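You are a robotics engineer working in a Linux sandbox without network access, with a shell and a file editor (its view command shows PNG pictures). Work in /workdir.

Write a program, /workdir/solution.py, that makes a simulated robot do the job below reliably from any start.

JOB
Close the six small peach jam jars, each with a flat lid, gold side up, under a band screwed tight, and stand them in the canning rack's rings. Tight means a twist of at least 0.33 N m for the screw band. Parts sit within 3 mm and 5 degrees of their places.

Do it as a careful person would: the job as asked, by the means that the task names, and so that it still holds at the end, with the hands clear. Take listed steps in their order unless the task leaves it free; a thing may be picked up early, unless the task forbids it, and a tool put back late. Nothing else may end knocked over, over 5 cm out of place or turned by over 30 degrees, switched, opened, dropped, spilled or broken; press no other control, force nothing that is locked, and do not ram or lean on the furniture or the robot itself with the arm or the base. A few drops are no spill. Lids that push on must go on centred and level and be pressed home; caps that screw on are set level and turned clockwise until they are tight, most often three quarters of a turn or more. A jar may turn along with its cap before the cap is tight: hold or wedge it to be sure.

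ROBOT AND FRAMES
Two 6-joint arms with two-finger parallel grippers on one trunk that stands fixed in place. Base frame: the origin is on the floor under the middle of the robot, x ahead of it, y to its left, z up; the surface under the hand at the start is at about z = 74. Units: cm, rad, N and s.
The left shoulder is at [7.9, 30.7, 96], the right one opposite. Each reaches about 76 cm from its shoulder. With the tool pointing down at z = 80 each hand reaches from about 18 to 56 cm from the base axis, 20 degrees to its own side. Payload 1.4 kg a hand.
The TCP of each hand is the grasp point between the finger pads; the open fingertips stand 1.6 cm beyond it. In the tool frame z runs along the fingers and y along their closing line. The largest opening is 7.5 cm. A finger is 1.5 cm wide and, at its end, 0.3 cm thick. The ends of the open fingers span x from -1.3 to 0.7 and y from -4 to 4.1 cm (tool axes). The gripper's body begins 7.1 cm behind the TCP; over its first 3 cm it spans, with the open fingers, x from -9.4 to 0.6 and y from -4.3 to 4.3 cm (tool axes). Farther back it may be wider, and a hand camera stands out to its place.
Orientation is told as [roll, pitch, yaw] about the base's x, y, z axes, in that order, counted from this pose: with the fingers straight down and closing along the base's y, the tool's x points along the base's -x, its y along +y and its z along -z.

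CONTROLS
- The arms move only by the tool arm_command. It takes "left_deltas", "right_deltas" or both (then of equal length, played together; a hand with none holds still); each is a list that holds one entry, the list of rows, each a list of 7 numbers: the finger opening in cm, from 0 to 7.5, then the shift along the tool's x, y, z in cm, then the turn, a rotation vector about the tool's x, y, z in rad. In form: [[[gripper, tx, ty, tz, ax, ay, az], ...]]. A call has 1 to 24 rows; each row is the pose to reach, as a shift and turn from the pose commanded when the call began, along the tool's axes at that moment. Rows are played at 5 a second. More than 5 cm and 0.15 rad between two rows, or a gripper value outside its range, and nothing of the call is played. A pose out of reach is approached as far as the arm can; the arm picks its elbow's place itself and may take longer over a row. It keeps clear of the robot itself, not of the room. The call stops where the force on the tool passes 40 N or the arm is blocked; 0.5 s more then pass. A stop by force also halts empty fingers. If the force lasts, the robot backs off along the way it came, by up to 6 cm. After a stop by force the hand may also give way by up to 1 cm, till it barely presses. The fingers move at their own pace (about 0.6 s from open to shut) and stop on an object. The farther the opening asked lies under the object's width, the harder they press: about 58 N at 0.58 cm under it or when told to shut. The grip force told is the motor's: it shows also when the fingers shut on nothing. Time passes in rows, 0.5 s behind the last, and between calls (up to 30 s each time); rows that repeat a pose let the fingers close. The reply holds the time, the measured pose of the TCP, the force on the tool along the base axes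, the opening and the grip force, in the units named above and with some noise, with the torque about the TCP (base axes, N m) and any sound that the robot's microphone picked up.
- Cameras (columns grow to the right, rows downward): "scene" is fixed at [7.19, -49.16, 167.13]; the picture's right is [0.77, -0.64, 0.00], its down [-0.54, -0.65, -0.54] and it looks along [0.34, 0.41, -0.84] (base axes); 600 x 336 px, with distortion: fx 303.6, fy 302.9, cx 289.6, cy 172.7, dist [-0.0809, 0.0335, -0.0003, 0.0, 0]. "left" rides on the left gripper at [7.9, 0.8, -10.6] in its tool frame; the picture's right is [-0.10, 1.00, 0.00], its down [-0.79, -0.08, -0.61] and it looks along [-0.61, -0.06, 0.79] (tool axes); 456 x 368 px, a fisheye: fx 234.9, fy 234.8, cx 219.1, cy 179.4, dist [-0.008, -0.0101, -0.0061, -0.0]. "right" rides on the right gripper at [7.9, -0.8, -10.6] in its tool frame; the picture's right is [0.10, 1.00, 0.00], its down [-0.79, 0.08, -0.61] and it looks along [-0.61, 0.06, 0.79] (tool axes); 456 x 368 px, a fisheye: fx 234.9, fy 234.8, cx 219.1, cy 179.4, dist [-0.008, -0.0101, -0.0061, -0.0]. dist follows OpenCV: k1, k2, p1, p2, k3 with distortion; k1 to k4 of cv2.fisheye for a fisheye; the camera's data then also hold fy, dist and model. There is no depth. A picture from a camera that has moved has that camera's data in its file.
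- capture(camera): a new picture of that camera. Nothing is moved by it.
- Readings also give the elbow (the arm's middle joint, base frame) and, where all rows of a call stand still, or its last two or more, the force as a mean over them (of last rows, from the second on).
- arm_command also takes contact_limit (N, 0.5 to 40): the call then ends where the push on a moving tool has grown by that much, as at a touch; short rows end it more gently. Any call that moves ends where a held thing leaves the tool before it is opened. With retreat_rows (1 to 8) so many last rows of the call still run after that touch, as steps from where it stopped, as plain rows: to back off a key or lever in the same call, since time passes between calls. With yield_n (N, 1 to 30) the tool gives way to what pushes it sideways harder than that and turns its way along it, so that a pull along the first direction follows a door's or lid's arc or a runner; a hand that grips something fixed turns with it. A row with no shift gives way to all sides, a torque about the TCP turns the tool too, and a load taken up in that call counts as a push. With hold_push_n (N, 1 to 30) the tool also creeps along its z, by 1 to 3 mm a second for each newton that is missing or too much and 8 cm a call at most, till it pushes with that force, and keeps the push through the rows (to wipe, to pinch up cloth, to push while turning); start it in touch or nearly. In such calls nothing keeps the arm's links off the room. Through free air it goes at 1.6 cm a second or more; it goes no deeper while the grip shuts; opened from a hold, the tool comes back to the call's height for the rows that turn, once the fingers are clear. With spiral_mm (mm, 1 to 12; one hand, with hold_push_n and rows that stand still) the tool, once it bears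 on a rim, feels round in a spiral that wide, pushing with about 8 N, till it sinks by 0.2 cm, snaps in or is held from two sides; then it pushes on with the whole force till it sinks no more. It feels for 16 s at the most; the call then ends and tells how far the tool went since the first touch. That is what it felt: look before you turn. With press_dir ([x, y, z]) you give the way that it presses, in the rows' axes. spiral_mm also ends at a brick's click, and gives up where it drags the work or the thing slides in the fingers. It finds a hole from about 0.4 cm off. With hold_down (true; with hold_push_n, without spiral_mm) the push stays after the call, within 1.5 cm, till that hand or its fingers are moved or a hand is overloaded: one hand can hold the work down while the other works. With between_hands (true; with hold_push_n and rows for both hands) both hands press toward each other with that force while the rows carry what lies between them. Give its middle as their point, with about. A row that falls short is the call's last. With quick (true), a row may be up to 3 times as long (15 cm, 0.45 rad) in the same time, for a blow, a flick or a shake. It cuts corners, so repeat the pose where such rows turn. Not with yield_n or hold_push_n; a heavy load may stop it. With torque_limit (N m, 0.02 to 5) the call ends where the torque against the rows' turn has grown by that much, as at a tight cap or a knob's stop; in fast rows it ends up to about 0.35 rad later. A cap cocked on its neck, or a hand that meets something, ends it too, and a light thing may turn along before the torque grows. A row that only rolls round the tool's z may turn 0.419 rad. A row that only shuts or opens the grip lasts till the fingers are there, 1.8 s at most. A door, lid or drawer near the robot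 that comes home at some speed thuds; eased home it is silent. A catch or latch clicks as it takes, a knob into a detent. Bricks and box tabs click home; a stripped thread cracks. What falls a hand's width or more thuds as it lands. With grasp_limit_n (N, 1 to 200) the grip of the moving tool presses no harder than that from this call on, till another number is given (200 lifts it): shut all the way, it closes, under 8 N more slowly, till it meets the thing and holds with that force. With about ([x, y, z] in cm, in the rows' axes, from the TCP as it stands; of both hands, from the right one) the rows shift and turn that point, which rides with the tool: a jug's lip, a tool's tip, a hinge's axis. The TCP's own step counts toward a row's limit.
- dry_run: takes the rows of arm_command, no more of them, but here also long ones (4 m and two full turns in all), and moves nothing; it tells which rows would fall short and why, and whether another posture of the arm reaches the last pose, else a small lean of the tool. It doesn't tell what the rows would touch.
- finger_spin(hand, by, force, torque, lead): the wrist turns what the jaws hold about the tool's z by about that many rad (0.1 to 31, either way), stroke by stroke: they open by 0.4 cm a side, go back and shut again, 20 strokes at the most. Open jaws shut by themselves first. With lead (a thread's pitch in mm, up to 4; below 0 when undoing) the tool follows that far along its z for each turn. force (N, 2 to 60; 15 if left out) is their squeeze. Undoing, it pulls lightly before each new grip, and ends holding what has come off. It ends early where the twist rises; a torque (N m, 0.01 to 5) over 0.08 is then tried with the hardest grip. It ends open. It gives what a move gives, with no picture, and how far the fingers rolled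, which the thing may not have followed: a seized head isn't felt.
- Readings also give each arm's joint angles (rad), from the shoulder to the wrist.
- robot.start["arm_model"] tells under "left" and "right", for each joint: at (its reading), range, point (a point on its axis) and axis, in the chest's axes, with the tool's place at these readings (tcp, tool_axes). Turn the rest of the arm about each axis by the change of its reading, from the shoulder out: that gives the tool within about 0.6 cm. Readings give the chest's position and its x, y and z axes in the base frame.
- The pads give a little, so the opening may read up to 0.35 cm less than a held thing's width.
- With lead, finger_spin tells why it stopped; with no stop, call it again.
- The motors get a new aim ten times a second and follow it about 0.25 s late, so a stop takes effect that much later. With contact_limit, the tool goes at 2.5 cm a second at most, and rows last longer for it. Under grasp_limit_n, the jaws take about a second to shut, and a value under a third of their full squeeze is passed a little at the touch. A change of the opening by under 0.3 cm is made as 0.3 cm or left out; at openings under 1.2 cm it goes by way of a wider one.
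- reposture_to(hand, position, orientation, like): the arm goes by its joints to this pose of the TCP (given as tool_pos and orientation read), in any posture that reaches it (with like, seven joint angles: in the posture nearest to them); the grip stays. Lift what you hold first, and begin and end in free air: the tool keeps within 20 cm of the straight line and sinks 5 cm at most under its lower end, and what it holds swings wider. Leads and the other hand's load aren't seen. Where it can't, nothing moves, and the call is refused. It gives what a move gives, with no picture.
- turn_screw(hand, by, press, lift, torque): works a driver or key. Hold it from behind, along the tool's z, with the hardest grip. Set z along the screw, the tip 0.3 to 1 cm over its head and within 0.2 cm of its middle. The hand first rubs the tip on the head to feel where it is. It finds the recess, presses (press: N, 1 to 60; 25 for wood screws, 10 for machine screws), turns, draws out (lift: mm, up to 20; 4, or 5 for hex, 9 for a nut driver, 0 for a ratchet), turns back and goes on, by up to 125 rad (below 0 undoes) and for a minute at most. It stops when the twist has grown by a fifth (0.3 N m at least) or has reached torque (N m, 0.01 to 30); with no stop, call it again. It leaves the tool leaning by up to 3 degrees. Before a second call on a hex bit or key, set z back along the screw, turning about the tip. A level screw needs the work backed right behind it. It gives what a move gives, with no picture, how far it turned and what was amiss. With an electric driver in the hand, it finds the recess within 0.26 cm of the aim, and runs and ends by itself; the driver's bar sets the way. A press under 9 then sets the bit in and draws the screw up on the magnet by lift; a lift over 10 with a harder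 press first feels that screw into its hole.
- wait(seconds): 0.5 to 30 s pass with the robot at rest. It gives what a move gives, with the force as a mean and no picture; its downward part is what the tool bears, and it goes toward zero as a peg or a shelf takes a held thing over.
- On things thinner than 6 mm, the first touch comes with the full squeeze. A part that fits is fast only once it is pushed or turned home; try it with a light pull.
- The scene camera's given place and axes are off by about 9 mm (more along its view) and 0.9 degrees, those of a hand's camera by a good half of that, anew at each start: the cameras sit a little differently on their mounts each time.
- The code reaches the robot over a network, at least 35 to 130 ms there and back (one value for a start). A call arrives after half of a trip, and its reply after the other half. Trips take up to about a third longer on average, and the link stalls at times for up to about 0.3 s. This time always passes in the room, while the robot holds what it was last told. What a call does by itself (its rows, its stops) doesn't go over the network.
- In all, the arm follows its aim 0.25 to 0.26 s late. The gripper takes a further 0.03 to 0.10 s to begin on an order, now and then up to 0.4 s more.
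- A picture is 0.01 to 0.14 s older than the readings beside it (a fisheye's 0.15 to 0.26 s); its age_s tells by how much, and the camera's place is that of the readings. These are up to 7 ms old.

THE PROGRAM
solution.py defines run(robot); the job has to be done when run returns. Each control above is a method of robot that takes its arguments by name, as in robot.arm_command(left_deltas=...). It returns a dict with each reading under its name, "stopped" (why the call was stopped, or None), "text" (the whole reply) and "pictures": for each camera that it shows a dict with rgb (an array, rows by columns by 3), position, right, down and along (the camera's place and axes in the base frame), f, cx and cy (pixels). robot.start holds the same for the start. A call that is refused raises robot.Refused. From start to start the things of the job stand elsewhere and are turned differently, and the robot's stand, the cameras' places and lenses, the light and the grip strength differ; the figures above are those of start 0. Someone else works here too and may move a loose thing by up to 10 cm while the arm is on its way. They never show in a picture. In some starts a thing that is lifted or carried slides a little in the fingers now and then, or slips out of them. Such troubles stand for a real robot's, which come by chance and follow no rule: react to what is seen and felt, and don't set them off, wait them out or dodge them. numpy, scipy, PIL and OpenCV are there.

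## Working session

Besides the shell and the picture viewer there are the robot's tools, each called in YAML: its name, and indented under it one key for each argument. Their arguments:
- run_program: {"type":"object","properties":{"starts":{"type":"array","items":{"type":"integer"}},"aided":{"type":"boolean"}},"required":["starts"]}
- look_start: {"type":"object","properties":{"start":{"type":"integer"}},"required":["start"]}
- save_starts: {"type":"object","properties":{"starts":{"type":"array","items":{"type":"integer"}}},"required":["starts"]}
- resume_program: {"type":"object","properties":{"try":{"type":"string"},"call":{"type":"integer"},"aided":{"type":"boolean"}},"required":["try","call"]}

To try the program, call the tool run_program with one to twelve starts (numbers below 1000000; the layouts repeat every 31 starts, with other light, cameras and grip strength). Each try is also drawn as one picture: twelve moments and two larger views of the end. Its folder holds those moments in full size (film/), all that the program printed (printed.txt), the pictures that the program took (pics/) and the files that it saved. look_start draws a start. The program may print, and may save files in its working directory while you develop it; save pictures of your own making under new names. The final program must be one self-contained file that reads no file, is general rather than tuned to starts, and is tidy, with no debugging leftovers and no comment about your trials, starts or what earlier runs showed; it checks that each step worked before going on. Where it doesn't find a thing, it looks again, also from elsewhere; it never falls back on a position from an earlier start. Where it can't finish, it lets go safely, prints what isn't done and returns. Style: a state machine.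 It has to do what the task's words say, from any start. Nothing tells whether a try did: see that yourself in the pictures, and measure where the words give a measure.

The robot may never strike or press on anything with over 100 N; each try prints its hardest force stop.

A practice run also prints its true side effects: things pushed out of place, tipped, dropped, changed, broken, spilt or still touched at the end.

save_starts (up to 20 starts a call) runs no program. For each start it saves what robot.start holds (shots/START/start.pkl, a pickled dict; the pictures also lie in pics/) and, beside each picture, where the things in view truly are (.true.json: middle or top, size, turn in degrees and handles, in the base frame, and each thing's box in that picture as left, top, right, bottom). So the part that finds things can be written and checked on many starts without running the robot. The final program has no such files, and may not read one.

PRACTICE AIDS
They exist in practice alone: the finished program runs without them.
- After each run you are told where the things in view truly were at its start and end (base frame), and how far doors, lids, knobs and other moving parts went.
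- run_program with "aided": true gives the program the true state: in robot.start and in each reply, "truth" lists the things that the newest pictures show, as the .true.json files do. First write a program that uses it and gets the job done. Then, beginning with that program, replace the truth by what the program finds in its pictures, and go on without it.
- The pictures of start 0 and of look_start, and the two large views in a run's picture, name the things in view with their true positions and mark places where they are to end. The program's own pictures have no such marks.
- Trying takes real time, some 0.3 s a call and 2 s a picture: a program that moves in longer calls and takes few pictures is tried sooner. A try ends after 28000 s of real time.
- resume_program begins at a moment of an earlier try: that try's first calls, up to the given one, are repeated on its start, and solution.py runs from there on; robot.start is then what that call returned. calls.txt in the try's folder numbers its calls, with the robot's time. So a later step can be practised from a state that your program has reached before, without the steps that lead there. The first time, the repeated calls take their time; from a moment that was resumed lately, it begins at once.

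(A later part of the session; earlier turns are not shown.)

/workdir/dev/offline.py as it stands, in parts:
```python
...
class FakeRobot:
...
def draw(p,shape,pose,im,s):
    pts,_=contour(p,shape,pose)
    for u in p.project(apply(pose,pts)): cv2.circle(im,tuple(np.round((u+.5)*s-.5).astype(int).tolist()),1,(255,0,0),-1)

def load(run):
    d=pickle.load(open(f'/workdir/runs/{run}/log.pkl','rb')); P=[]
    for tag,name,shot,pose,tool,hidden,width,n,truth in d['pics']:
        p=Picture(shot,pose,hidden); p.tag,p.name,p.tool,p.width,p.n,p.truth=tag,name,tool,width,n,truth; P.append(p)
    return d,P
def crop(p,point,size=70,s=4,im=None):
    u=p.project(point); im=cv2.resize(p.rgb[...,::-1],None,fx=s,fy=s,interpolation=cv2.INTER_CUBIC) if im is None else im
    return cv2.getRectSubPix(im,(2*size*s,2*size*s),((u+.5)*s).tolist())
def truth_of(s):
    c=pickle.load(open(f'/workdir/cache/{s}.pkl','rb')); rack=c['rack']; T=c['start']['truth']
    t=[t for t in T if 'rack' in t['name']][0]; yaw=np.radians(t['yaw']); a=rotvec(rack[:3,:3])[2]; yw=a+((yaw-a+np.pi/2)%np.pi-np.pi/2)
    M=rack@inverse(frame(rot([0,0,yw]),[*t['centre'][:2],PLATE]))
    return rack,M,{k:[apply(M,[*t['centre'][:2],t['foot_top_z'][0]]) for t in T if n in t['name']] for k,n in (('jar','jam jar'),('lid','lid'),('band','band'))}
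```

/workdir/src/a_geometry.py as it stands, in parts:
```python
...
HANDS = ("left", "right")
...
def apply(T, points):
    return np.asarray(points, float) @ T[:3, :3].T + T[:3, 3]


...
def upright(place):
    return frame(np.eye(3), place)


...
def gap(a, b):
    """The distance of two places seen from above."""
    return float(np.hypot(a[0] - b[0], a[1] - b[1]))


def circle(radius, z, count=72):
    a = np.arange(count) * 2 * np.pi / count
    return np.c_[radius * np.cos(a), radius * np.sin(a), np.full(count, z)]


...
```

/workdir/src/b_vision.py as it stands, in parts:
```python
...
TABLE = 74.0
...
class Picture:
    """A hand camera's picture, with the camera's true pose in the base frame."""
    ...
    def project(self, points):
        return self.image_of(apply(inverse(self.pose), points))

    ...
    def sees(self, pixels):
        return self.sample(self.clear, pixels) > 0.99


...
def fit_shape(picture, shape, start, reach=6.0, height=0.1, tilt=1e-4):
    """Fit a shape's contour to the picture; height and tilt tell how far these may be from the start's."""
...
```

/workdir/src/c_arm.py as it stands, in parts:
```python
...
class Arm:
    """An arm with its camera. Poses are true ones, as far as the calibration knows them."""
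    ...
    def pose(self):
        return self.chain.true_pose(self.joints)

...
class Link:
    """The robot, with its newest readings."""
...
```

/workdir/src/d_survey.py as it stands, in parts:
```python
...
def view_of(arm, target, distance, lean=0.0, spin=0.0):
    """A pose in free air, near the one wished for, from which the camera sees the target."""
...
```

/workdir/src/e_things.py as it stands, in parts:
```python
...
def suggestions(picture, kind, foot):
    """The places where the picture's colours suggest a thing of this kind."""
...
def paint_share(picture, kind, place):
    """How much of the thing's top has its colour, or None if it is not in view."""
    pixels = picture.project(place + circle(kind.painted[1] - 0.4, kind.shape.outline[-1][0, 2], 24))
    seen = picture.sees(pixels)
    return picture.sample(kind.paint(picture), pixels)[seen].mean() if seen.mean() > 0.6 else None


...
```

```bash
cd /workdir && cat src/e_things.py src/f_plan.py
```

```text
# ---------------------------------------------------------------- finding the things

BOARD, POST = TABLE + 1.0, TABLE + 1.8      # the tops of the lids' board and of its posts
LEDGE_LEVELS = (80.0, 86.5)                 # the plate that bears the arms may reach over the table
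CELL = 0.4
AREA = np.stack(np.meshgrid(np.arange(10, 90, CELL), np.arange(-68, 86, CELL), [0.0], indexing="ij"), -1)[:, :, 0]


def ramp(values, low, high):
    return np.clip((values - low) / (high - low), 0, 1)


def jam_paint(picture):
    return ramp(picture.colour, 0.25, 0.45) * ramp(picture.redness, 0.36, 0.44)


def gold_paint(picture):
    return ramp(picture.colour, 0.24, 0.38) * ramp(picture.redness, 0.44, 0.38)


def brass_paint(picture):
    return ramp(picture.colour, 0.07, 0.2) * ramp(picture.redness, 0.5, 0.42)


@dataclass(eq=False)
class Kind:
    """How a sort of thing looks and how it is held."""
    name: str
    shape: Shape
    paint: object       # marks the pixels that have its colour
    painted: tuple      # the radii between which its top has that colour
    feet: tuple         # the levels on which it may stand
    radius: float
    height: float
    tip: float          # the fingertips' height over its foot when it is gripped
    hover: float        # the hand waits this far above that for a last look
    squeeze: float
    weight: float


OPEN_JAR = Kind("open jar", JAR, jam_paint, (0, 2.6), (TABLE,), 3.35, JAR_HEIGHT, 5.9, 5.2, 200, 4.2)
LIDDED_JAR = Kind("jar with a lid", LID_ON_JAR, gold_paint, (0, 3.1), (TABLE,), 3.35, 10.0, 5.9, 5.4, 200, 4.2)
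CLOSED_JAR = Kind("closed jar", BAND_ON_JAR, gold_paint, (0, 3.3), (TABLE, PLATE), 3.62, 10.2, 8.4, 2.4, 200, 4.3)
FLAT_LID = Kind("lid", LID, gold_paint, (0, 3.1), (POST, TABLE), 3.35, 0.4, -0.5, 2.0, 12, 0.0)
SCREW_BAND = Kind("band", BAND, brass_paint, (2.9, 3.6), (TABLE,), 3.62, BAND_HEIGHT, 0.35, 1.8, 40, 0.0)
JARS = (OPEN_JAR, LIDDED_JAR, CLOSED_JAR)


@dataclass(eq=False)
class Thing:
    kind: Kind
    place: np.ndarray       # the middle of its foot
    tight: bool = False
    troubles: int = 0

    @property
    def top(self):
        return self.place + [0, 0, self.kind.height]


def suggestions(picture, kind, foot):
    """The places where the picture's colours suggest a thing of this kind."""
    level = foot + kind.shape.outline[-1][0, 2]
    points = AREA + [0, 0, level]
    pixels = picture.project(points)
    near = np.linalg.norm(points - picture.pose[:3, 3], axis=-1) < 2.5 * (picture.pose[2, 3] - level)
    paint = (picture.sample(kind.paint(picture), pixels) - 0.5) * (picture.sees(pixels) & near)
    radius = np.hypot(*np.mgrid[-13:14, -13:14]) * CELL
    low, high = kind.painted
    own = (radius >= low) & (radius <= high)
    others = [zone / zone.sum() for zone in (abs(radius - high - 1.15) < 0.45, radius < low - 1.3) if zone.any()]
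    score = cv2.filter2D(paint.astype(np.float32), -1, (own / own.sum() - np.mean(others, axis=0)).astype(np.float32))
    return AREA[(score > 0.35) & (score >= cv2.dilate(score, np.ones((9, 9), np.uint8)))] + [0, 0, foot]


def paint_share(picture, kind, place):
    """How much of the thing's top has its colour, or None if it is not in view."""
    pixels = picture.project(place + circle(kind.painted[1] - 0.4, kind.shape.outline[-1][0, 2], 24))
    seen = picture.sees(pixels)
    return picture.sample(kind.paint(picture), pixels)[seen].mean() if seen.mean() > 0.6 else None


def find_things(pictures):
    """The things whose contours the pictures show, the surest first."""
    sightings = []
    for picture, kind in product(pictures, (*JARS, FLAT_LID, SCREW_BAND)):
        for foot in kind.feet:
            for place in suggestions(picture, kind, foot):
                fit = fit_shape(picture, kind.shape, upright(place), reach=5.0, height=0.02)
                if fit.support > 0.62 and fit.seen > 0.6:
                    nearness = 30 / np.linalg.norm(fit.place - picture.pose[:3, 3])
                    sightings.append((kind, foot, fit.place, (fit.support - 0.6) * fit.seen * nearness ** 2))
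    claims = []
    for kind, foot, place, _ in sightings:
        places, merits = zip(*[(p, m) for k, f, p, m in sightings if k is kind and f == foot and gap(p, place) < 1.2])
        claims.append((sum(merits), Thing(kind, np.r_[np.average(places, axis=0, weights=merits)[:2], foot])))
    things = []
    for merit, thing in sorted(claims, key=lambda claim: -claim[0]):
        if merit < 0.07 or any(gap(thing.place, other.place) < 5.5 for other in things):
            continue
        if thing.kind in JARS:
            shares = [paint_share(p, thing.kind, thing.place) for p in pictures if gap(p.pose[:3, 3], thing.place) < 42]
            shares = [share for share in shares if share is not None]
            if not shares or np.mean(np.array(shares) > 0.5) < 0.6:
                continue
        things.append(thing)
    return things


def rack_holes(picture):
    found = find_holes(picture)
    return np.empty((0, 3)) if found is None else picture.on_plane(found[0], PLATE)


def rack_shift(rack, holes):
    """How far these holes lie off those of a rack at this pose, or None if they don't belong to it."""
    cells = apply(inverse(rack), holes)[:, :2] / HOLE_PITCH + (HOLE_COUNT - 1) / 2
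    errors = (cells - np.clip(np.round(cells), 0, HOLE_COUNT - 1)) * HOLE_PITCH
    shift = np.median(errors, axis=0)
    fitting = np.mean(np.linalg.norm(errors - shift, axis=1) < 0.35) > 0.85 and np.linalg.norm(shift) < 0.7
    return rack[:3, :2] @ shift if fitting else None


def find_rack(views):
    """The rack's pose from the holes seen in several views, or None."""
    holes = max(views, key=len)
    distances, nearest = cKDTree(holes).query(holes, 3)
    steps = (holes[nearest[:, 1:]] - holes[:, None])[distances[:, 1:] < 1.2 * HOLE_PITCH]
    R = rot([0, 0, np.angle(np.exp(4j * np.arctan2(steps[:, 1], steps[:, 0])).mean()) / 4])
    phase = np.angle(np.exp(2j * np.pi * (holes @ R)[:, :2] / HOLE_PITCH).mean(axis=0))
    grid = frame(R, R @ [*phase * HOLE_PITCH / (2 * np.pi), PLATE])
    rack = rack_in_grid(apply(inverse(grid), np.vstack(views)))
    return None if rack is None else grid @ rack


def find_ledge(picture):
    """How far forward the dark plate under the arms reaches, from a picture taken above its edge."""
    xs, ys = np.arange(12.0, 21.0, 0.1), picture.pose[1, 3] + np.arange(-16.0, 16.0)
    reaches = []
    for z in LEDGE_LEVELS:
        pixels = picture.project(np.stack(np.meshgrid(xs, ys, [z]), -1)[:, :, 0])
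        seen = picture.sees(pixels)
        bright = np.log(picture.sample(picture.bright, pixels) + 0.05)
        step = ((bright[:, 4:] - bright[:, :-4]) * (seen[:, 4:] & seen[:, :-4])).sum(axis=0)
        reaches.append(xs[2 + np.argmax(step)])
    return float(np.clip(min(reaches), 14.5, 18.5))


# ---------------------------------------------------------------- planning grips and ways

RING_TOP = TABLE + 3.2
RINGS = np.array([[x, y, 0.0] for x in (-9.65, 0.0, 9.65) for y in (-4.8, 4.8)])
HOLD = np.array([-0.3, 0.0, 0.75])          # a held thing's axis goes through this point of the tool
TIP_CORNERS = np.array([[0.65, 0.0, 1.6], [-1.0, 0.0, 1.6]])
CLOSE_SIGHT = np.array([-0.14, 0.0, 0.99])  # the camera looks past a held thing this way
LEANS = (0.3, 0.45, 0.15, 0.6, 0.75, 0.0, 0.9, 1.05, -0.3, -0.45, -0.6)
SWINGS = (0.0, 0.25, -0.25, 0.5, -0.5, 0.8, -0.8, 1.1, -1.1, 1.45, -1.45, 1.8, -1.8)
BENDS = (0.6, 0.3)                          # of the elbow: a stretched arm moves less exactly
FULL_STROKE = np.linspace(1.9, -1.9, 20)


def hand_points():
    """Points on the open hand with its wrist and camera, in the tool's frame."""
    points = [(x, 0.0, -12.4) for x in (0.0, 2.0, 4.0, 6.0)]
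    points += product((6.9, 9.7), (-2.2, 0.0, 2.2), (-13.7, -10.8))
    for z, back, side in ((1.6, -1.0, 4.1), (0.0, -2.3, 4.3), (-2.0, -3.9, 4.7), (-3.5, -5.4, 5.4),
                          (-5.0, -9.4, 7.2), (-7.0, -9.4, 7.2), (-9.0, -9.4, 4.5)):
        across = (-side, side) if z > -6 else np.linspace(-side, side, 5)
        points += product(np.linspace(back, 0.65, int((0.65 - back) / 2.5) + 2), across, [z])
    wrist = [circle(r, z, 8) - [4.4, 0, 0] for r, z in ((3, -13), (3, -17), (3.5, -21), (4.5, -25), (4.5, -29))]
    return np.vstack([points, *wrist])


HAND = hand_points()
LEEWAY = np.minimum(0.05 + 0.15 * (1.6 - HAND[:, 2]), 0.9)


class Hold:
    """A way to hold a thing: the tool's lean, and the thing's foot in the tool's frame."""

    def __init__(self, thing, lean):
        self.thing, self.lean = thing, lean
        R = tool_axes(0.0, lean)
        ground = TABLE if thing.place[2] < BOARD - 0.3 else BOARD
        tip = max(thing.kind.tip, ground + 0.1 - thing.place[2])
        self.foot = HOLD + R[2] * (min((TIP_CORNERS - HOLD) @ R[2]) - tip)

    def pose(self, arm, place, swing):
        """The tool's pose with the thing upright at this place, swung off the line from the shoulder."""
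        R = tool_axes(arm.chain.heading_to(place) + swing, self.lean)
        return frame(R, place - R @ self.foot)

    @property
    def in_tool(self):
        return frame(tool_axes(0.0, self.lean).T, self.foot)

    @property
    def points(self):
        kind = self.thing.kind
        return apply(self.in_tool, np.vstack([circle(kind.radius, z, 12) for z in np.linspace(0, kind.height, 3)]))


@dataclass
class Move:
    """A plan to carry a thing to a place."""
    arm: Arm
    hold: Hold
    pick: float         # the tool's swing where it takes the thing
    place: np.ndarray
    drop: float         # and where it puts it


class Scene:
    """What stands on the table and round it, and the free ways between."""

    def __init__(self, rack, ledge):
        self.rack, self.ledge = rack, ledge
        self.things = []
        self.posts = []
        self.footholds = []             # every place where a thing has stood: the table is there

    def of(self, *kinds):
        return [thing for thing in self.things if thing.kind in kinds]

    @property
    def rings(self):
        return apply(self.rack, RINGS)

    def ring_of(self, jar):
        return next((ring for ring in self.rings if gap(ring, jar.place) < 2.0), None)

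    def room(self, points, without=(), floor=True):
        """How far each point is from the nearest obstacle, but for the things left out."""
        x, y, z = np.moveaxis(points, -1, 0)
        along, across, _ = np.moveaxis(np.abs(apply(inverse(self.rack), points)), -1, 0)
        card = self.rack[0, 3] + np.abs(self.rack[0, :2]) @ [16.0, 9.2] + 5.5
        for far in self.footholds:
            card = np.maximum(card, np.where(np.abs(y - far[1]) < 11, far[0] + 6.0, 0))
        gaps = [np.maximum(np.minimum(np.maximum(along - 14.2, across - 9.2), np.maximum(along - 17, across - 4)),
                           z - RING_TOP),
                np.maximum(x - self.ledge, np.abs(z - np.mean(LEDGE_LEVELS)) - np.ptp(LEDGE_LEVELS) / 2),
                np.maximum(card + 0.4 * (z - TABLE) - x, np.abs(y - self.rack[1, 3]) - 38),
                z - TABLE + (0 if floor else 99)]
        columns = [(thing.place, thing.kind.radius, thing.top[2]) for thing in self.things if thing not in without]
        columns += [(post, 6.3, BOARD) for post in self.posts] + [((6, side), 6.0, 101.0) for side in (-30, 30)]
        gaps += [np.maximum(np.hypot(x - at[0], y - at[1]) - radius, z - top) for at, radius, top in columns]
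        return np.min(gaps, axis=0)

    def fits(self, poses, without=(), margin=0.0):
        """Whether the hand touches nothing at these poses."""
        return np.all(self.room(np.array([apply(T, HAND) for T in poses]), without) >= LEEWAY + margin)

    def swings(self, arm, hold, place, hover, bend, without=(), among=SWINGS):
        """The swings at which the hand can come down to hold a thing at this place."""
        for swing in among:
            T = hold.pose(arm, place, swing)
            poses = [raised(T, hover), raised(T, hover / 2), T]
            if self.fits(poses, (hold.thing, *without)) and arm.reaches(*poses, bend=bend):
                yield swing

    def lifted(self, arm, hold, place, swing):
        """The pose at which a thing is just clear of its place, and of the ledge."""
        forward = max(0.0, self.ledge + hold.thing.kind.radius + 1.8 - place[0])
        return shifted(hold.pose(arm, place, swing), [forward, 0.0, self.lift(place)])

    def lift(self, place):
        return RING_TOP + 1.3 - PLATE if abs(place[2] - PLATE) < 0.1 else 2.5

    def route(self, arm, start, goal, hold=None):
        """The rows of the lowest free way from start to goal, or None."""
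        points = HAND if hold is None else np.vstack([HAND, hold.points])
        shoulder, without = arm.chain.points[0], () if hold is None else (hold.thing,)

        def least(poses):
            return self.room(np.array([apply(T, points) for T in poses]), without).min(axis=1)

        def via(T, level, limit):
            r = arm.chain.distance_to(T[:3, 3])
            return frame(T[:3, :3], [*(shoulder + (T[:3, 3] - shoulder) * np.clip(r, 23, limit) / r)[:2], level])

        ends, low = least([start, goal]), max(start[2, 3], goal[2, 3])
        for growth, rise, limit in product((0.15, 0.0), (None, 0, 3, 6, 9, 12, 16), (99, 60, 52, 44, 36)):
            if limit < 99 and (rise is None or limit > max(arm.chain.distance_to(T[:3, 3]) for T in (start, goal))):
                continue
            vias = [] if rise is None else [(via(T, low + rise, limit), T) for T in (start, goal)]
            goals = [V for V, T in vias if np.linalg.norm(V[:3, 3] - T[:3, 3]) > 0.5] + [goal]
            poses = arm.path(start, goals, 2.5 if hold and hold.thing.kind in JARS else 3.5)
            places = np.array([T[:3, 3] for T in poses])
            needs = [end + growth * np.linalg.norm(places - T[:3, 3], axis=1) for end, T in zip(ends, (start, goal))]
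            if np.all(least(poses) >= np.minimum(np.minimum(*needs), 1.8) - 0.15) and arm.reaches(*poses, margin=0.02, bend=0.2):
                return poses
        return None

    def viewpoints(self, arm, thing, distance=20.0, axes=()):
        """Free poses from which the camera sees the thing's top unhidden; those with the given axes first."""
        heading = arm.chain.heading_to(thing.place)
        wishes = sorted(product(LEANS, SWINGS), key=lambda wish: abs(wish[0] - 0.1) + 0.4 * abs(wish[1]))
        for R in (*axes, *(tool_axes(heading + swing, lean) for lean, swing in wishes)):
            for reach in (distance, distance + 7):
                T = frame(R, thing.top - R @ (CLOSE_SIGHT * reach + arm.mount[:3, 3]))
                rays = np.linspace(thing.top + circle(2.5, 0, 6), apply(T, arm.mount[:3, 3]), 20)[3:]
                if self.fits([T], margin=1.2) and self.room(rays, (thing,)).min() > 0 and arm.reaches(T):
                    yield T

    def spots(self, radius, without=()):
        """Free places on the table, with the room to spare round a thing of this radius."""
        low, high = np.min(self.footholds, axis=0), np.max(self.footholds, axis=0)
        low[0] = min(low[0], self.rack[0, 3] - np.abs(self.rack[0, :2]) @ [14.0, 9.2] + 3.0)
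        xs, ys = np.arange(low[0] - 0.5, high[0], 1.0), np.arange(low[1], high[1], 1.0)
        places = np.stack(np.meshgrid(xs, ys, [TABLE]), -1).reshape(-1, 3)
        spare = np.minimum(self.room(places - [0, 0, 9], without, floor=False), places[:, 0] - self.ledge) - radius
        return places[spare > 1.0], spare[spare > 1.0]

    def stroke(self, arm, hold, place, without=(), height=0.0):
        """The longest clockwise run of swings through which the hand can turn what it holds at this place."""
        runs = [[]]
        for swing in FULL_STROKE:
            T = hold.pose(arm, place, swing)
            if self.fits([T], without) and arm.reaches(T, raised(T, height)):
                runs[-1].append(swing)
            else:
                runs.append([])
        return max(runs, key=len)

    def carry(self, arms, thing, places, without=()):
        """A move of the thing to the first of these places that one of the arms can manage, or None."""
        picks = {}
        for bend, place, arm, lean in product(BENDS, places, arms, LEANS):
            if max(arm.chain.distance_to(p) for p in (place, thing.place)) > 50.5 + 24 * lean:
                continue
            hold = Hold(thing, lean)
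            if (bend, arm, lean) not in picks:
                hover = thing.kind.hover + 1.0
                picks[bend, arm, lean] = list(islice(self.swings(arm, hold, thing.place, hover, bend, without), 2))
            if not picks[bend, arm, lean]:
                continue
            hover = max(self.lift(place), thing.kind.hover)
            for drop in islice(self.swings(arm, hold, place, hover, bend, without), 2):
                for pick in picks[bend, arm, lean]:
                    ends = self.lifted(arm, hold, thing.place, pick), self.lifted(arm, hold, place, drop)
                    if self.route(arm, *ends, hold):
                        return Move(arm, hold, pick, place, drop)
        return None


def best_apart(places, costs, count, apart=3.0):
    """The cheapest places that are not too near each other."""
    chosen = []
    for place in places[np.argsort(costs)]:
        if len(chosen) < count and all(gap(place, other) >= apart for other in chosen):
            chosen.append(place)
    return chosen
```

```bash
cd /workdir && cat dev/x.py dev/offline.py dev/e_over.py dev/e_one.py dev/e_screw.py dev/e_lid.py && cat tmp/t31.py && ls cache runs
```

```text
import pickle,os,time,hashlib
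np.set_printoptions(linewidth=200,suppress=True,precision=2)
LOG=[]
class XLink(Link):
    def call(s,control,**kw):
        r=Link.call(s,control,**kw); s.n=getattr(s,'n',0)+1
        if control!='capture': LOG.append((s.n,control,kw,{k:v for k,v in r.items() if k not in('pictures','truth')}))
        if r.get('stopped'): print(f'  [{s.n}] stopped:',r['stopped'])
        return r
def setup(robot,key=None):
    """calibrated arms, cached by start"""
    start=robot.start
    key=key or __import__('re').search(r'start(\d+)',os.getcwd()).group(1)
    path=f'/workdir/cache/{key}.pkl'; c=pickle.load(open(path,'rb')) if os.path.exists(path) else None
    class R: pass
    link=XLink(robot); now=dict(link.reply); now.pop('pictures',None)
    if c: link.reply=dict(c['start'])
    arms=[Arm(link,h) for h in HANDS]; link.reply.update(now)
    if c:
        for a in arms: a.chain.offsets,a.chain.base,a.mount,a.hidden=c[a.name]
        rack=c['rack']; start=c['start']
    else:
        rack=calibrate_arms(arms); os.makedirs('/workdir/cache',exist_ok=True)
        pickle.dump(dict(start=dict(start),rack=rack,**{a.name:(a.chain.offsets,a.chain.base,a.mount,a.hidden) for a in arms}),open(path,'wb'))
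        for a in arms: print(a.name,len(a.rack_views),'misfit %.2f'%a.misfit,np.degrees(a.chain.offsets),a.chain.base[:3,3])
    print('key',key)
    M=None
    if 'truth' in start:
        t=[t for t in start['truth'] if 'rack' in t['name']][0]; yaw=np.radians(t['yaw']); a=rotvec(rack[:3,:3])[2]; yw=a+((yaw-a+np.pi/2)%np.pi-np.pi/2)
        M=rack@inverse(frame(rot([0,0,yw]),[*t['centre'][:2],PLATE]))
    return link,arms,rack,M,start
def truths(truth,M,key): return [apply(M,[*t['centre'][:2],t['foot_top_z'][0]]) for t in truth if key in t['name']]
PICS=[]
def snap(arm,tag=''):
    p=arm.look(); PICS.append((tag,arm.name,dict(rgb=p.rgb,f=p.focal[0],fy=p.focal[1],cx=p.centre[0],cy=p.centre[1],dist=p.dist,right=p.read_pose[:3,0],down=p.read_pose[:3,1],along=p.read_pose[:3,2],position=p.read_pose[:3,3]),p.pose,p.tool,arm.hidden,arm.width,arm.link.n,arm.link.reply.get('truth'))); return p
def save(**kw): pickle.dump(dict(log=LOG,pics=PICS,**kw),open('log.pkl','wb'))
def run(robot):
    try: experiment(robot)
    except Exception:
        import traceback; traceback.print_exc(file=__import__('sys').stdout)
    save()
def F(a):
    r=a.link.reply; return 'F',np.array(r.get(a.name+'_contact_force')),'M',np.array(r[a.name+'_wrist_torque']),'gap',a.width,'gf',r[a.name+'_gripper_force']
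def tr(a,key,M,near):
    L=[t for t in a.link.reply.get('truth',[]) if key in t['name']]
    if not L: return None
    t=min(L,key=lambda t:gap(apply(M,t['centre']),near)); return (apply(M,t['centre']).round(2).tolist(),t['foot_top_z'],'yaw',t['yaw'],'tilt',t['tilt'],{k:v for k,v in t.items() if k not in('name','centre','size','yaw','tilt','foot_top_z','box')})
def sight(a,shape,foot,tag,height=0.3,tilt=1e-4,reach=9):
    p=snap(a,(tag,np.array(foot))); f=fit_shape(p,shape,frame(np.eye(3),foot),reach,height,tilt)
    print(f'  see {tag} n={a.link.n}',f.place,'sup %.2f seen %.2f tilt %.3f'%(f.support,f.seen,f.tilt)); return f
def over(a,T):
    h=a.pose; z=max(0,CLEAR-T[2,3]); a.move(raised(h,max(0,CLEAR-h[2,3])),raised(T,z)); 
    if z: a.move(T)
def hold_pose(a,point,lean,depth=0.0,spin=0.0):
    "tool pose with point (thing's middle) at tool (-0.3,0,depth)"
    R=tool_axes(a.chain.heading_to(point),lean,spin); return frame(R,point-R@[-0.3,0,depth])
import pickle,sys,glob,json,time
for f in sorted(glob.glob('/workdir/src/[a-y]_*.py')): exec(compile(open(f).read(),f,'exec'))
sys.path.insert(0,'/workdir/tmp'); from mont import mont
np.set_printoptions(linewidth=200,suppress=True,precision=2)
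class FakeRobot:
    Refused=KeyError
    def __init__(s,start): s.start=start
    def capture(s,camera): return {'pictures':{camera:s.next}}
def old_log(s,n=99):
    log=pickle.load(open(f'/workdir/runs/004_start{s}/log.pkl','rb')); link=Link(FakeRobot(log[0][1])); arms={h:Arm(link,h) for h in HANDS}; out={}; racks={}
    for h,a in arms.items():
        E=[e for e in log if e[0]=='pic' and e[1]==h and e[2]=='rack']
        def look(e): link.reply.update(e[4]); link.robot.next=e[3]; return a.look()
        for e in E[:n]: p=look(e); a.note_rack(p)
        racks[h]=a.calibrate(p); out[h]=[look(e) for e in E]
    return log[0][1]['truth'],arms,out,racks
def draw(p,shape,pose,im,s):
    pts,_=contour(p,shape,pose)
    for u in p.project(apply(pose,pts)): cv2.circle(im,tuple(np.round((u+.5)*s-.5).astype(int).tolist()),1,(255,0,0),-1)

def load(run):
    d=pickle.load(open(f'/workdir/runs/{run}/log.pkl','rb')); P=[]
    for tag,name,shot,pose,tool,hidden,width,n,truth in d['pics']:
        p=Picture(shot,pose,hidden); p.tag,p.name,p.tool,p.width,p.n,p.truth=tag,name,tool,width,n,truth; P.append(p)
    return d,P
def crop(p,point,size=70,s=4,im=None):
    u=p.project(point); im=cv2.resize(p.rgb[...,::-1],None,fx=s,fy=s,interpolation=cv2.INTER_CUBIC) if im is None else im
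    return cv2.getRectSubPix(im,(2*size*s,2*size*s),((u+.5)*s).tolist())
def truth_of(s):
    c=pickle.load(open(f'/workdir/cache/{s}.pkl','rb')); rack=c['rack']; T=c['start']['truth']
    t=[t for t in T if 'rack' in t['name']][0]; yaw=np.radians(t['yaw']); a=rotvec(rack[:3,:3])[2]; yw=a+((yaw-a+np.pi/2)%np.pi-np.pi/2)
    M=rack@inverse(frame(rot([0,0,yw]),[*t['centre'][:2],PLATE]))
    return rack,M,{k:[apply(M,[*t['centre'][:2],t['foot_top_z'][0]]) for t in T if n in t['name']] for k,n in (('jar','jam jar'),('lid','lid'),('band','band'))}
def experiment(robot):
    link,(L,R),rack,M,start=setup(robot); park(L); park(R)
    for a,targets in ((L,((28,50),(26,18),(46,22),(64,22),(66,52),(48,56))),(R,((26,-38),(26,-8),(46,-10),(62,-15),(62,-38),(46,-40)))):
        for t in targets:
            V=view_of(a,np.array([*t,TABLE]),36,0.0); a.move(V); snap(a,('over',t))
        park(a)
def st(a,M,jar,tag='s'):
    snap(a,(tag,np.array(jar)+[0,0,10])); o=[]
    for k in ('band','lid','jam jar'):
        t=tr(a,k,M,jar); o.append(f'{k[:3]} {t[0][:2]} z{t[1][0]} yaw {t[3]:.0f} t{t[5]} {t[6] or ""}' if t and gap(t[0],jar)<6 else '-')
    return ' | '.join(o)
def put(a,inhand,spot,yaw0):
    return frame(rot([0,0,a.chain.heading_to(spot)-yaw0]),spot)@inverse(inhand)
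def experiment(robot):
    link,(L,R),rack,M,start=setup(robot); park(L); park(R)
    T0=start['truth']; near=lambda a,k:sorted(truths(T0,M,k),key=a.chain.distance_to)
    W=np.array([24.,-4,TABLE])
    # jar
    a=L; jar=near(R,'jam jar')[0]; lean=0.9
    a.move(view_of(a,jar+[0,0,9],20,0.3)); f=sight(a,JAR,jar,'jar',0.1); print(tr(a,'jam jar',M,jar))
    G=hold_pose(a,f.place*[1,1,0]+[0,0,TABLE+7.3],lean,0.3)
    a.move(raised(G,10)); snap(a,('h10',jar+[0,0,8])); a.move(raised(G,5)); a.settle(raised(G,5),.15); snap(a,('h5',jar+[0,0,8]))
    a.move(G,speed=1,straight=True); print(a.settle(G,.2),*F(a)); snap(a,('h0',jar+[0,0,8])); a.grip(0,45); print(*F(a))
    inhand=inverse(a.pose)@frame(np.eye(3),[*f.place[:2],TABLE]); h=a.pose; a.move(raised(h,4),speed=1.5,straight=True); print('lifted',(a.pose@inhand)[:3,3],*F(a),st(a,M,jar))
    P=put(a,inhand,W,a.chain.heading_to(jar)); a.move(raised(P,4)); a.move(raised(P,.8),speed=1); a.settle(raised(P,.8),.1); print((a.pose@inhand)[:3,3],*F(a),st(a,M,W))
    a.move(raised(P,-.6),speed=.4,straight=True); print('down',(a.pose@inhand)[:3,3],*F(a)); a.grip(OPEN); a.move(raised(a.pose,6),speed=1.5,straight=True); print(st(a,M,W)); park(a)
    # lid
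    a=R; lid=near(R,'lid')[1]; lean=0.3
    over(a,raised(hold_pose(a,lid+[0,0,.3],lean,0.8),4)); f=sight(a,LID,lid,'lid',0.1)
    G=hold_pose(a,f.place+[0,0,.3],lean,0.8); a.settle(raised(G,2),0.1); a.move(G,speed=0.8,straight=True); a.settle(G,[.2,.15,.15])
    a.grip(0,12); here=a.pose; inhand=inverse(here)@frame(np.eye(3),f.place); a.move(raised(here,5),speed=1.5,straight=True)
    g=sight(a,LID,(a.pose@inhand)[:3,3],'held',0.2,0.05); print('  expected',(a.pose@inhand)[:3,3],*F(a)); inhand=inverse(a.pose)@g.pose
    over(a,raised(hold_pose(a,W+[0,0,10],lean,0.8),9)); j=sight(a,JAR,W,'jar',0.1); print(tr(a,'jam jar',M,W))
    G=put(a,inhand,np.array([*j.place[:2],TABLE+9.7]),a.chain.heading_to(lid))
    a.move(raised(G,0.6),speed=1.5); a.settle(raised(G,0.6),0.07); a.move(G,speed=0.3,straight=True); a.grip(OPEN); a.move(raised(a.pose,4),speed=1,straight=True); print(st(a,M,W)); jar=np.array([*j.place[:2],TABLE])
    # band
    band=near(R,'band')[0]
    over(a,raised(hold_pose(a,band,0,1.95),4)); f=sight(a,BAND,band,'band',0.1)
    G=hold_pose(a,f.place,0,1.95); a.move(raised(G,1.8),speed=1); a.settle(raised(G,1.8),[.2,.05,.2]); f=sight(a,BAND,f.place,'band',0.1); G=hold_pose(a,f.place,0,1.95)
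    a.settle(raised(G,1.8),[.2,.05,.2]); a.move(G,speed=0.5,straight=True); print('settled',a.settle(G,[.2,.15,.12]),(inverse(a.pose)@G)[:3,3],*F(a))
    a.grip(0); here=a.pose; inhand=inverse(here)@frame(np.eye(3),f.place); a.move(raised(here,5),speed=1.5,straight=True)
    g=sight(a,BAND,(a.pose@inhand)[:3,3],'held',0.2,0.05); ih=(inverse(a.pose)@g.pose)[:3,3]; print('inhand',ih,*F(a))
    hd=a.chain.heading_to(jar)
    def at(c,spin,z,hd=hd): R_=tool_axes(hd,0,spin); return frame(R_,[*c[:2],z]-R_@ih)
    over(a,at(jar,-1.9,84)@frame(np.eye(3),[-5,0,-7])); j=sight(a,LID,jar+[0,0,9.62],'lid on jar',0.1); c=j.place
    a.move(at(c,-1.9,84.4),speed=1.5); print('settled',a.settle(at(c,-1.9,84.4),0.05))
    for z in (84.0,83.6,83.2): a.move(at(c,-1.9,z),speed=.3,straight=True); print(apply(a.pose,ih),*F(a)[:4])
    print(st(a,M,W)); z=apply(a.pose,ih)[2]
    a.play([a.pose]*3,push=[4,8,8]); print('pushed',apply(a.pose,ih))
    S=np.linspace(-1.9,1.9,33)[1:]; a.play([at(c,s,z-(s+1.9)*.62/6.28) for s in [*S,S[-1]]],push=8,twist=.05); print('turned',apply(a.pose,ih),*F(a)[:4],st(a,M,W))
    a.play([a.pose]*3,push=[4,0,0]); a.aim=None
    h=a.pose; a.move(raised(h,3),speed=1,straight=True); print('lifted',apply(a.pose,ih),*F(a),st(a,M,W)); print('N',link.n,ih,c)
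def st(a,M,jar):
    snap(a,('s',jar+[0,0,10])); o=[]
    for k in ('band','jam jar'):
        t=tr(a,k,M,jar); o.append(f'{k[:3]} {t[0][:2]} z{t[1][0]} yaw {t[3]:.0f} t{t[5]} {t[6] or ""}' if t else '-')
    return ' | '.join(o)
def tq(a):
    q=a.joints; t=(a.chain.read_joints(a.aim,q)-q)*STIFFNESS; T,ax,pt=a.chain.links(q); J=np.vstack([np.cross(ax,apply(T,PINCH)-pt).T/100,ax.T]); return np.linalg.solve(J.T,t)
def experiment(robot):
    link,(L,R),rack,M,start=setup(robot); a=L
    jar=np.array([30.8,15,74]); hd=a.chain.heading_to(jar); inhand=np.array([-.3,0,1.3]); c=jar; z=82.65
    def at(spin,z): R_=tool_axes(hd,0,spin); return frame(R_,[*c[:2],z]-R_@inhand)
    band=lambda:apply(a.pose,inhand)
    a.play([at(s,z+3) for s in np.linspace(1.6,-1.8,27)]+[at(-1.8,z+3)]); f=sight(a,BAND,np.array([*c[:2],z]),'band on jar',0.1); c=f.place.copy()
    a.settle(at(-1.8,z+2),[.2,.05,.2]); a.move(at(-1.8,z),speed=.6,straight=True); a.settle(at(-1.8,z),.1); a.grip(0); print(band(),*F(a),st(a,M,jar)); print('n',link.n)
    a.play([a.pose]*4,push=[4,8,12,12]); tw=0.1
    for i in range(16):
        P=(12,12,12,12,12,12,12,12,18,18,18,24,24,24,30,30)[i]; h=a.pose; b=band()
        a.play([turned(h,-.2*k,b) for k in (1/3,2/3,1,1,1)],push=P,twist=tw); w=tq(a); tw=float(np.clip(-w[5],0.05,0.8)); print(P,band(),'w',w,'Mz',F(a)[3][2],link.reply.get('sound',''),st(a,M,jar))
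    a.play([a.pose]*2,push=P); a.play([a.pose]*5,push=[20,13,7,0,0]); a.play([a.pose]*2,push=0); a.aim=None; a.grip(OPEN); a.move(raised(a.pose,4),speed=1,straight=True); print(st(a,M,jar))
def experiment(robot):
    link,(L,R),rack,M,start=setup(robot); park(L); park(R)
    T0=start['truth']; near=lambda a,k:sorted(truths(T0,M,k),key=a.chain.distance_to)
    # touch the table
    a=R; a.grip(0)
    for xy in ([36,-52],[22,-3]):
        T=frame(tool_axes(a.chain.heading_to(xy)),[*xy,77.5]); over(a,T); a.settle(T,0.1); print('before',*F(a))
        a.play(a.leg(a.pose,raised(T,-3.2),0.3,True),contact_limit=5); print('touch',a.pose[:3,3],*F(a)); print(link.reply['text'][:300] if xy[0]==36 else '')
        a.move(raised(T,5))
    a.grip(OPEN)
    jar=near(R,'jam jar')[0]; lid=near(R,'lid')[1]; lean=0.3
    over(a,raised(hold_pose(a,lid+[0,0,.3],lean,0.8),4)); f=sight(a,LID,lid,'lid'); print(tr(a,'lid',M,lid))
    G=hold_pose(a,f.place+[0,0,.3],lean,0.8); a.settle(raised(G,2),0.1); a.move(G,speed=0.8,straight=True); print('settled',a.settle(G,[.2,.15,.15]),(inverse(a.pose)@G)[:3,3],*F(a))
    a.grip(0,12); print(*F(a)); snap(a,('held',apply(a.pose,[0,0,1]))); print(tr(a,'lid',M,lid))
    here=a.pose; inhand=inverse(here)@frame(np.eye(3),f.place); a.move(raised(here,5),speed=1.5,straight=True); print(*F(a))
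    g=sight(a,LID,(a.pose@inhand)[:3,3],'held',0.2,0.05); print('  expected',(a.pose@inhand)[:3,3],tr(a,'lid',M,lid))
    over(a,raised(hold_pose(a,jar+[0,0,10],lean,0.8),9)); j=sight(a,JAR,jar,'jar'); print(tr(a,'jam jar',M,jar))
    g=sight(a,LID,(a.pose@inhand)[:3,3],'held',0.2,0.05); print('  expected',(a.pose@inhand)[:3,3],tr(a,'lid',M,jar))
    G=turned(frame(np.eye(3),[*j.place[:2],TABLE+9.7]),a.chain.heading_to(jar)-a.chain.heading_to(lid),np.array([*j.place[:2],0]))@inverse(inhand)
    a.move(raised(G,0.6),speed=1.5); print('settled',a.settle(raised(G,0.6),0.07),*F(a)); snap(a,('above',jar+[0,0,10])); print(tr(a,'lid',M,jar))
    a.move(G,speed=0.3,straight=True); print((a.pose@inhand)[:3,3],*F(a)); snap(a,('on',jar+[0,0,10])); print(tr(a,'lid',M,jar))
    a.grip(OPEN); a.move(raised(a.pose,4),speed=1,straight=True); sight(a,LID,np.array([*j.place[:2],TABLE+9.7]),'placed'); print(tr(a,'lid',M,jar),tr(a,'jam jar',M,jar))
exec(open('dev/offline.py').read())
out={}
for s in [0,1,2,3,5,6,8,10,12,13,14,19]:
    d,P=load(f'014_start{s}'); rack,M,T=truth_of(s); t=time.time(); th=find_things(P)
    views=[h for h in map(rack_holes,P) if len(h)]; r2=find_rack(views)
    print(s,'%.1fs'%(time.time()-t),{k.name:sum(t.kind is k for t in th) for k in (*JARS,FLAT_LID,SCREW_BAND) if any(t.kind is k for t in th)},'ledge %.1f %.1f'%(find_ledge(P[1]),find_ledge(P[7])),'rack',None if r2 is None else (r2[:2,3]-rack[:2,3]).round(1),[None if (x:=rack_shift(rack,h)) is None else round(float(np.hypot(*x[:2])),1) for h in views],[round(t.place[2],1) for t in th if t.kind is FLAT_LID and t.place[2]<75])
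    out[s]=([(t.kind.name,t.place) for t in th],find_ledge(P[1]))
pickle.dump(out,open('tmp/layouts.pkl','wb'))
cache:
0.pkl
1.pkl
10.pkl
12.pkl
13.pkl
14.pkl
15.pkl
19.pkl
2.pkl
3.pkl
5.pkl
6.pkl
8.pkl
9.pkl

runs:
002_start1
003_start0
004_start0
004_start10
004_start16
004_start7
005_start0
005_start10
006_start12
006_start15
006_start9
007_start15
007_start9
008_start9
009_start9
010_start9
011_start9
012_start9
013_start9
014_start0
014_start1
014_start10
014_start12
014_start13
014_start14
014_start19
014_start2
014_start3
014_start5
014_start6
014_start8
```

View /workdir/start0/pics/000_scene.png

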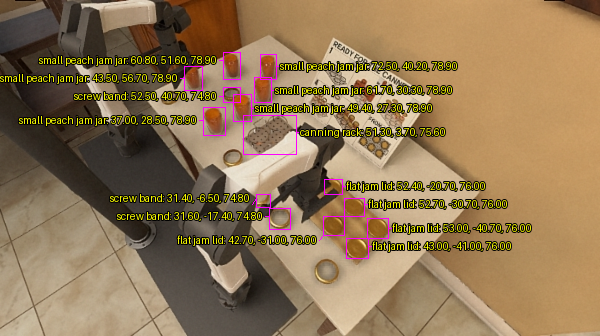

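```bash
cd /workdir && cat > tmp/t32.py <<'E'
exec(open('dev/offline.py').read())
lay=pickle.load(open('tmp/layouts.pkl','rb'))
for s in [1,3,5,10,13,14]:
    d,P=load(f'014_start{s}'); rack,M,T=truth_of(s); found=lay[s][0]
    for k,kind in (('jar',OPEN_JAR),('lid',FLAT_LID),('band',SCREW_BAND)):
        for t in T[k]:
            if any(n==kind.name and gap(p,t)<2 for n,p in found): continue
            print(s,k,t,'near',[(n,round(gap(p,t),1)) for n,p in found if gap(p,t)<6])
            foot=kind.feet[0]; t=np.array([*t[:2],foot])
            for i,p in enumerate(P):
                sh=paint_share(p,kind,t)
                if sh is None or gap(p.pose[:3,3],t)>50: continue
                su=[x for x in suggestions(p,kind,foot) if gap(x,t)<3]; f=fit_shape(p,kind.shape,upright(su[0] if su else t),5.0,0.02)
                print('   view',i,'d %.0f'%gap(p.pose[:3,3],t),'share %.2f'%sh,'sugg',len(su),'sup %.2f seen %.2f err %.1f'%(f.support,f.seen,gap(f.place,t)))
E
python tmp/t32.py
```

```text
1 jar [47.99 68.12 74.  ] near []
   view 0 d 36 share 1.00 sugg 1 sup 0.70 seen 1.00 err 0.1
   view 4 d 25 share 1.00 sugg 0 sup 0.69 seen 0.80 err 0.3
   view 5 d 26 share 1.00 sugg 0 sup 0.62 seen 0.73 err 0.4
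3 lid [ 47.27 -35.46  75.8 ] near []
   view 6 d 30 share 0.99 sugg 1 sup 0.63 seen 0.68 err 0.6
   view 8 d 24 share 0.92 sugg 1 sup 0.64 seen 0.73 err 0.2
   view 11 d 13 share 0.91 sugg 1 sup 0.56 seen 1.00 err 0.4
5 jar [65.44 59.94 74.  ] near []
   view 2 d 48 share 0.99 sugg 1 sup 0.84 seen 1.00 err 0.5
   view 4 d 25 share 0.80 sugg 1 sup 0.65 seen 0.84 err 1.0
   view 5 d 35 share 0.94 sugg 2 sup 0.38 seen 1.00 err 0.8
10 jar [45.27 53.06 74.  ] near []
   view 0 d 26 share 1.00 sugg 1 sup 0.86 seen 0.56 err 0.2
   view 5 d 11 share 0.56 sugg 1 sup 0.69 seen 1.00 err 1.3
14 jar [32.54 70.83 74.  ] near []
   view 5 d 24 share 1.00 sugg 2 sup 0.38 seen 1.00 err 0.9
14 jar [48.3  65.93 74.  ] near []
   view 0 d 35 share 0.98 sugg 1 sup 0.71 seen 1.00 err 0.6
   view 4 d 22 share 1.00 sugg 2 sup 0.29 seen 1.00 err 1.3
   view 5 d 24 share 1.00 sugg 0 sup 0.69 seen 0.75 err 0.8
```

```bash
cd /workdir && cat > tmp/t33.py <<'E'
exec(open('dev/offline.py').read())
ims=[]
for s,t,kind,views in ((14,[48.3,65.93,74],OPEN_JAR,(0,4,5)),(14,[32.54,70.83,74],OPEN_JAR,(0,5)),(3,[47.27,-35.46,75.8],FLAT_LID,(8,11)),(10,[45.27,53.06,74],OPEN_JAR,(5,))):
    d,P=load(f'014_start{s}')
    for i in views:
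        p=P[i]; im=cv2.resize(p.rgb[...,::-1],None,fx=2,fy=2,interpolation=cv2.INTER_CUBIC); draw(p,kind.shape,upright(np.array(t,float)),im,2)
        ims.append(crop(p,np.array(t)+[0,0,kind.height*.6],70,2,im))
cv2.imwrite('tmp/a.png',np.vstack([np.hstack(ims[:4]),np.hstack(ims[4:])]))
E
python tmp/t33.py
```

```text
(no output)
```

View /workdir/tmp/a.png

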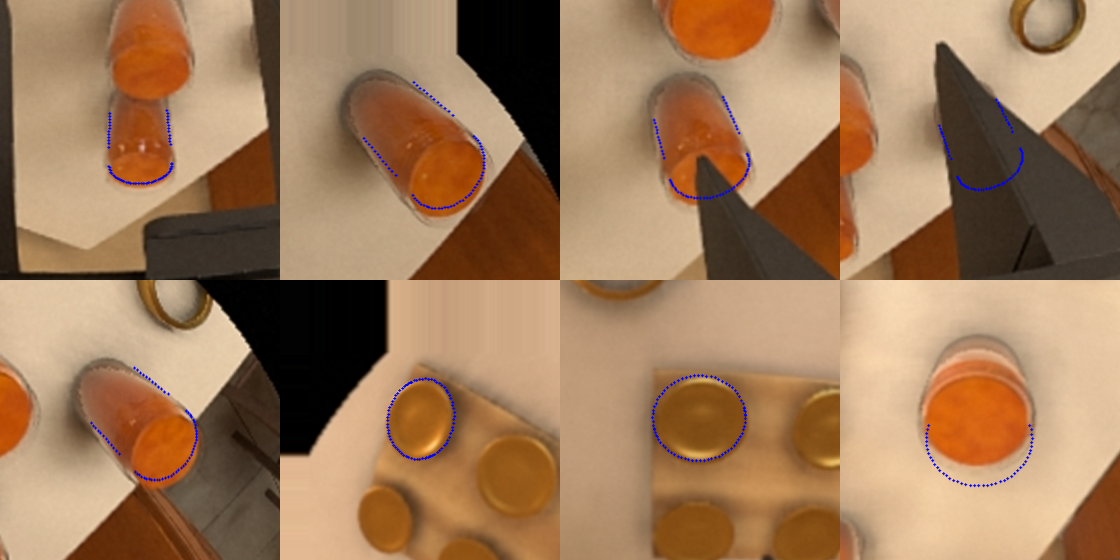

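```bash
cd /workdir && cat > tmp/t34.py <<'E'
exec(open('dev/offline.py').read())
A={'jam jar':[],'lid':[],'band':[],'rack':[]}
for s in range(20):
    T=pickle.load(open(f'shots/{s}/start.pkl','rb')); seen={}
    for f in glob.glob(f'shots/{s}/pics/*.true.json'):
        J=json.load(open(f)); J=J if isinstance(J,list) else J.get('things',J.get('truth'))
        for t in J: seen[t['name'],tuple(np.round(t['centre'],0))]=t
    for t in seen.values():
        for k in A:
            if k in t['name']: A[k].append(t['centre'][:2])
for k,v in A.items(): v=np.array(v); print(k,len(v),v.min(0),v.max(0))
def arms_of(s):
    c=pickle.load(open(f'cache/{s}.pkl','rb')); link=Link(FakeRobot(c['start'])); arms=[Arm(link,h) for h in HANDS]
    for a in arms: a.chain.offsets,a.chain.base,a.mount,a.hidden=c[a.name]
    return c,arms
c,arms=arms_of(0)
G=np.array([(x,y) for x in np.arange(18,81,3.) for y in np.arange(-62,75,3.)])
pts=np.vstack([A['jam jar'],A['lid'],A['band']]); near=cKDTree(pts).query(G)[0]<9; G=G[near]; isj=cKDTree(A['jam jar']).query(G)[0]<10
C=[]
for a in arms:
    p=Picture(c['start']['pictures'][a.name],hidden=a.hidden); side=1 if a.name=='left' else -1
    for x,y,spin in product(range(24,73,8),range(-4,66,8),(-1.2,-.6,0,.6,1.2)):
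        y=y*side if side>0 else 8-y
        V=view_of(a,np.array([x,y,TABLE]),36,0.0,spin)
        if V is None or np.arccos(-V[2,2])>0.7: continue
        p.pose=V@a.mount; cam=p.pose[:3,3]
        if cam[0]<16 or apply(V,HAND)[:,0].max()>62: continue
        def q(z):
            P=np.c_[G,np.full(len(G),z)][:,None]+circle(4.2,0,8); u=p.project(P); ok=p.sees(u).all(1); d=np.hypot(*(G-cam[:2]).T)/(cam[2]-z)
            return ok*np.clip(1.6-d,0,1)*np.where(G[:,0]<24,np.clip((cam[0]-16)/10,0,1),1)
        C.append(((a.name,x,y,spin),np.where(isj,np.minimum(q(83.5),q(76)*2),q(75))))
Q=np.array([q for _,q in C]); print(Q.shape)
def cost(t): return np.exp(-1.5*t).sum(-1)
for N in (12,14,16):
    sel=[]
    for i in range(N): sel.append(int(np.argmin(cost(Q[sel].sum(0)+Q))))
    for it in range(5):
        for i in range(N): sel[i]=int(np.argmin(cost(Q[sel[:i]+sel[i+1:]].sum(0)+Q)))
    t=Q[sel].sum(0); print(N,np.percentile(t,[0,2,10,50]).round(2),sorted(C[i][0] for i in sel)); print(G[np.argsort(t)[:6]].tolist())
E
python tmp/t34.py
```

```text
jam jar 120 [19.6  2.7] [77.9 70.8]
lid 120 [ 31.1 -46.2] [67.  -2.5]
band 60 [ 19.5 -41.6] [59.2 47.6]
rack 20 [33.8 -2.1] [55.3 19.9]
(440, 789)
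12 [0.   0.16 0.51 1.63] [('left', 32, 52, 1.2), ('left', 32, 60, -1.2), ('left', 48, 4, 1.2), ('left', 48, 20, 0.6), ('left', 48, 28, -1.2), ('left', 48, 28, 1.2), ('left', 56, 52, -1.2), ('left', 56, 52, 1.2), ('right', 40, -36, -1.2), ('right', 40, -28, -0.6), ('right', 40, -12, 1.2), ('right', 56, -28, 1.2)]
[[78.0, 40.0], [48.0, -53.0], [45.0, 55.0], [45.0, -53.0], [33.0, 73.0], [60.0, 25.0]]
14 [0.   0.26 0.71 1.88] [('left', 32, 52, 1.2), ('left', 32, 60, -1.2), ('left', 40, 12, 1.2), ('left', 40, 44, 1.2), ('left', 48, 4, 0.6), ('left', 48, 28, 1.2), ('left', 56, 20, 1.2), ('left', 56, 36, 1.2), ('left', 56, 52, -1.2), ('left', 56, 52, 1.2), ('right', 32, -36, -1.2), ('right', 40, -28, -0.6), ('right', 48, -12, 1.2), ('right', 56, -28, 1.2)]
[[33.0, 73.0], [72.0, 1.0], [78.0, 61.0], [75.0, 67.0], [24.0, 64.0], [72.0, 73.0]]
16 [0.   0.27 0.79 1.97] [('left', 32, 52, 1.2), ('left', 32, 60, -1.2), ('left', 40, 28, 1.2), ('left', 48, 4, 1.2), ('left', 48, 12, 0.6), ('left', 48, 28, -1.2), ('left', 48, 28, 1.2), ('left', 48, 60, -1.2), ('left', 56, 36, 1.2), ('left', 56, 52, -1.2), ('left', 56, 52, 1.2), ('right', 40, -36, -1.2), ('right', 40, -28, -0.6), ('right', 40, -12, 1.2), ('right', 56, -28, 1.2), ('right', 56, -12, 1.2)]
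[[33.0, 73.0], [75.0, 67.0], [24.0, 64.0], [78.0, 61.0], [72.0, 73.0], [63.0, 73.0]]
```

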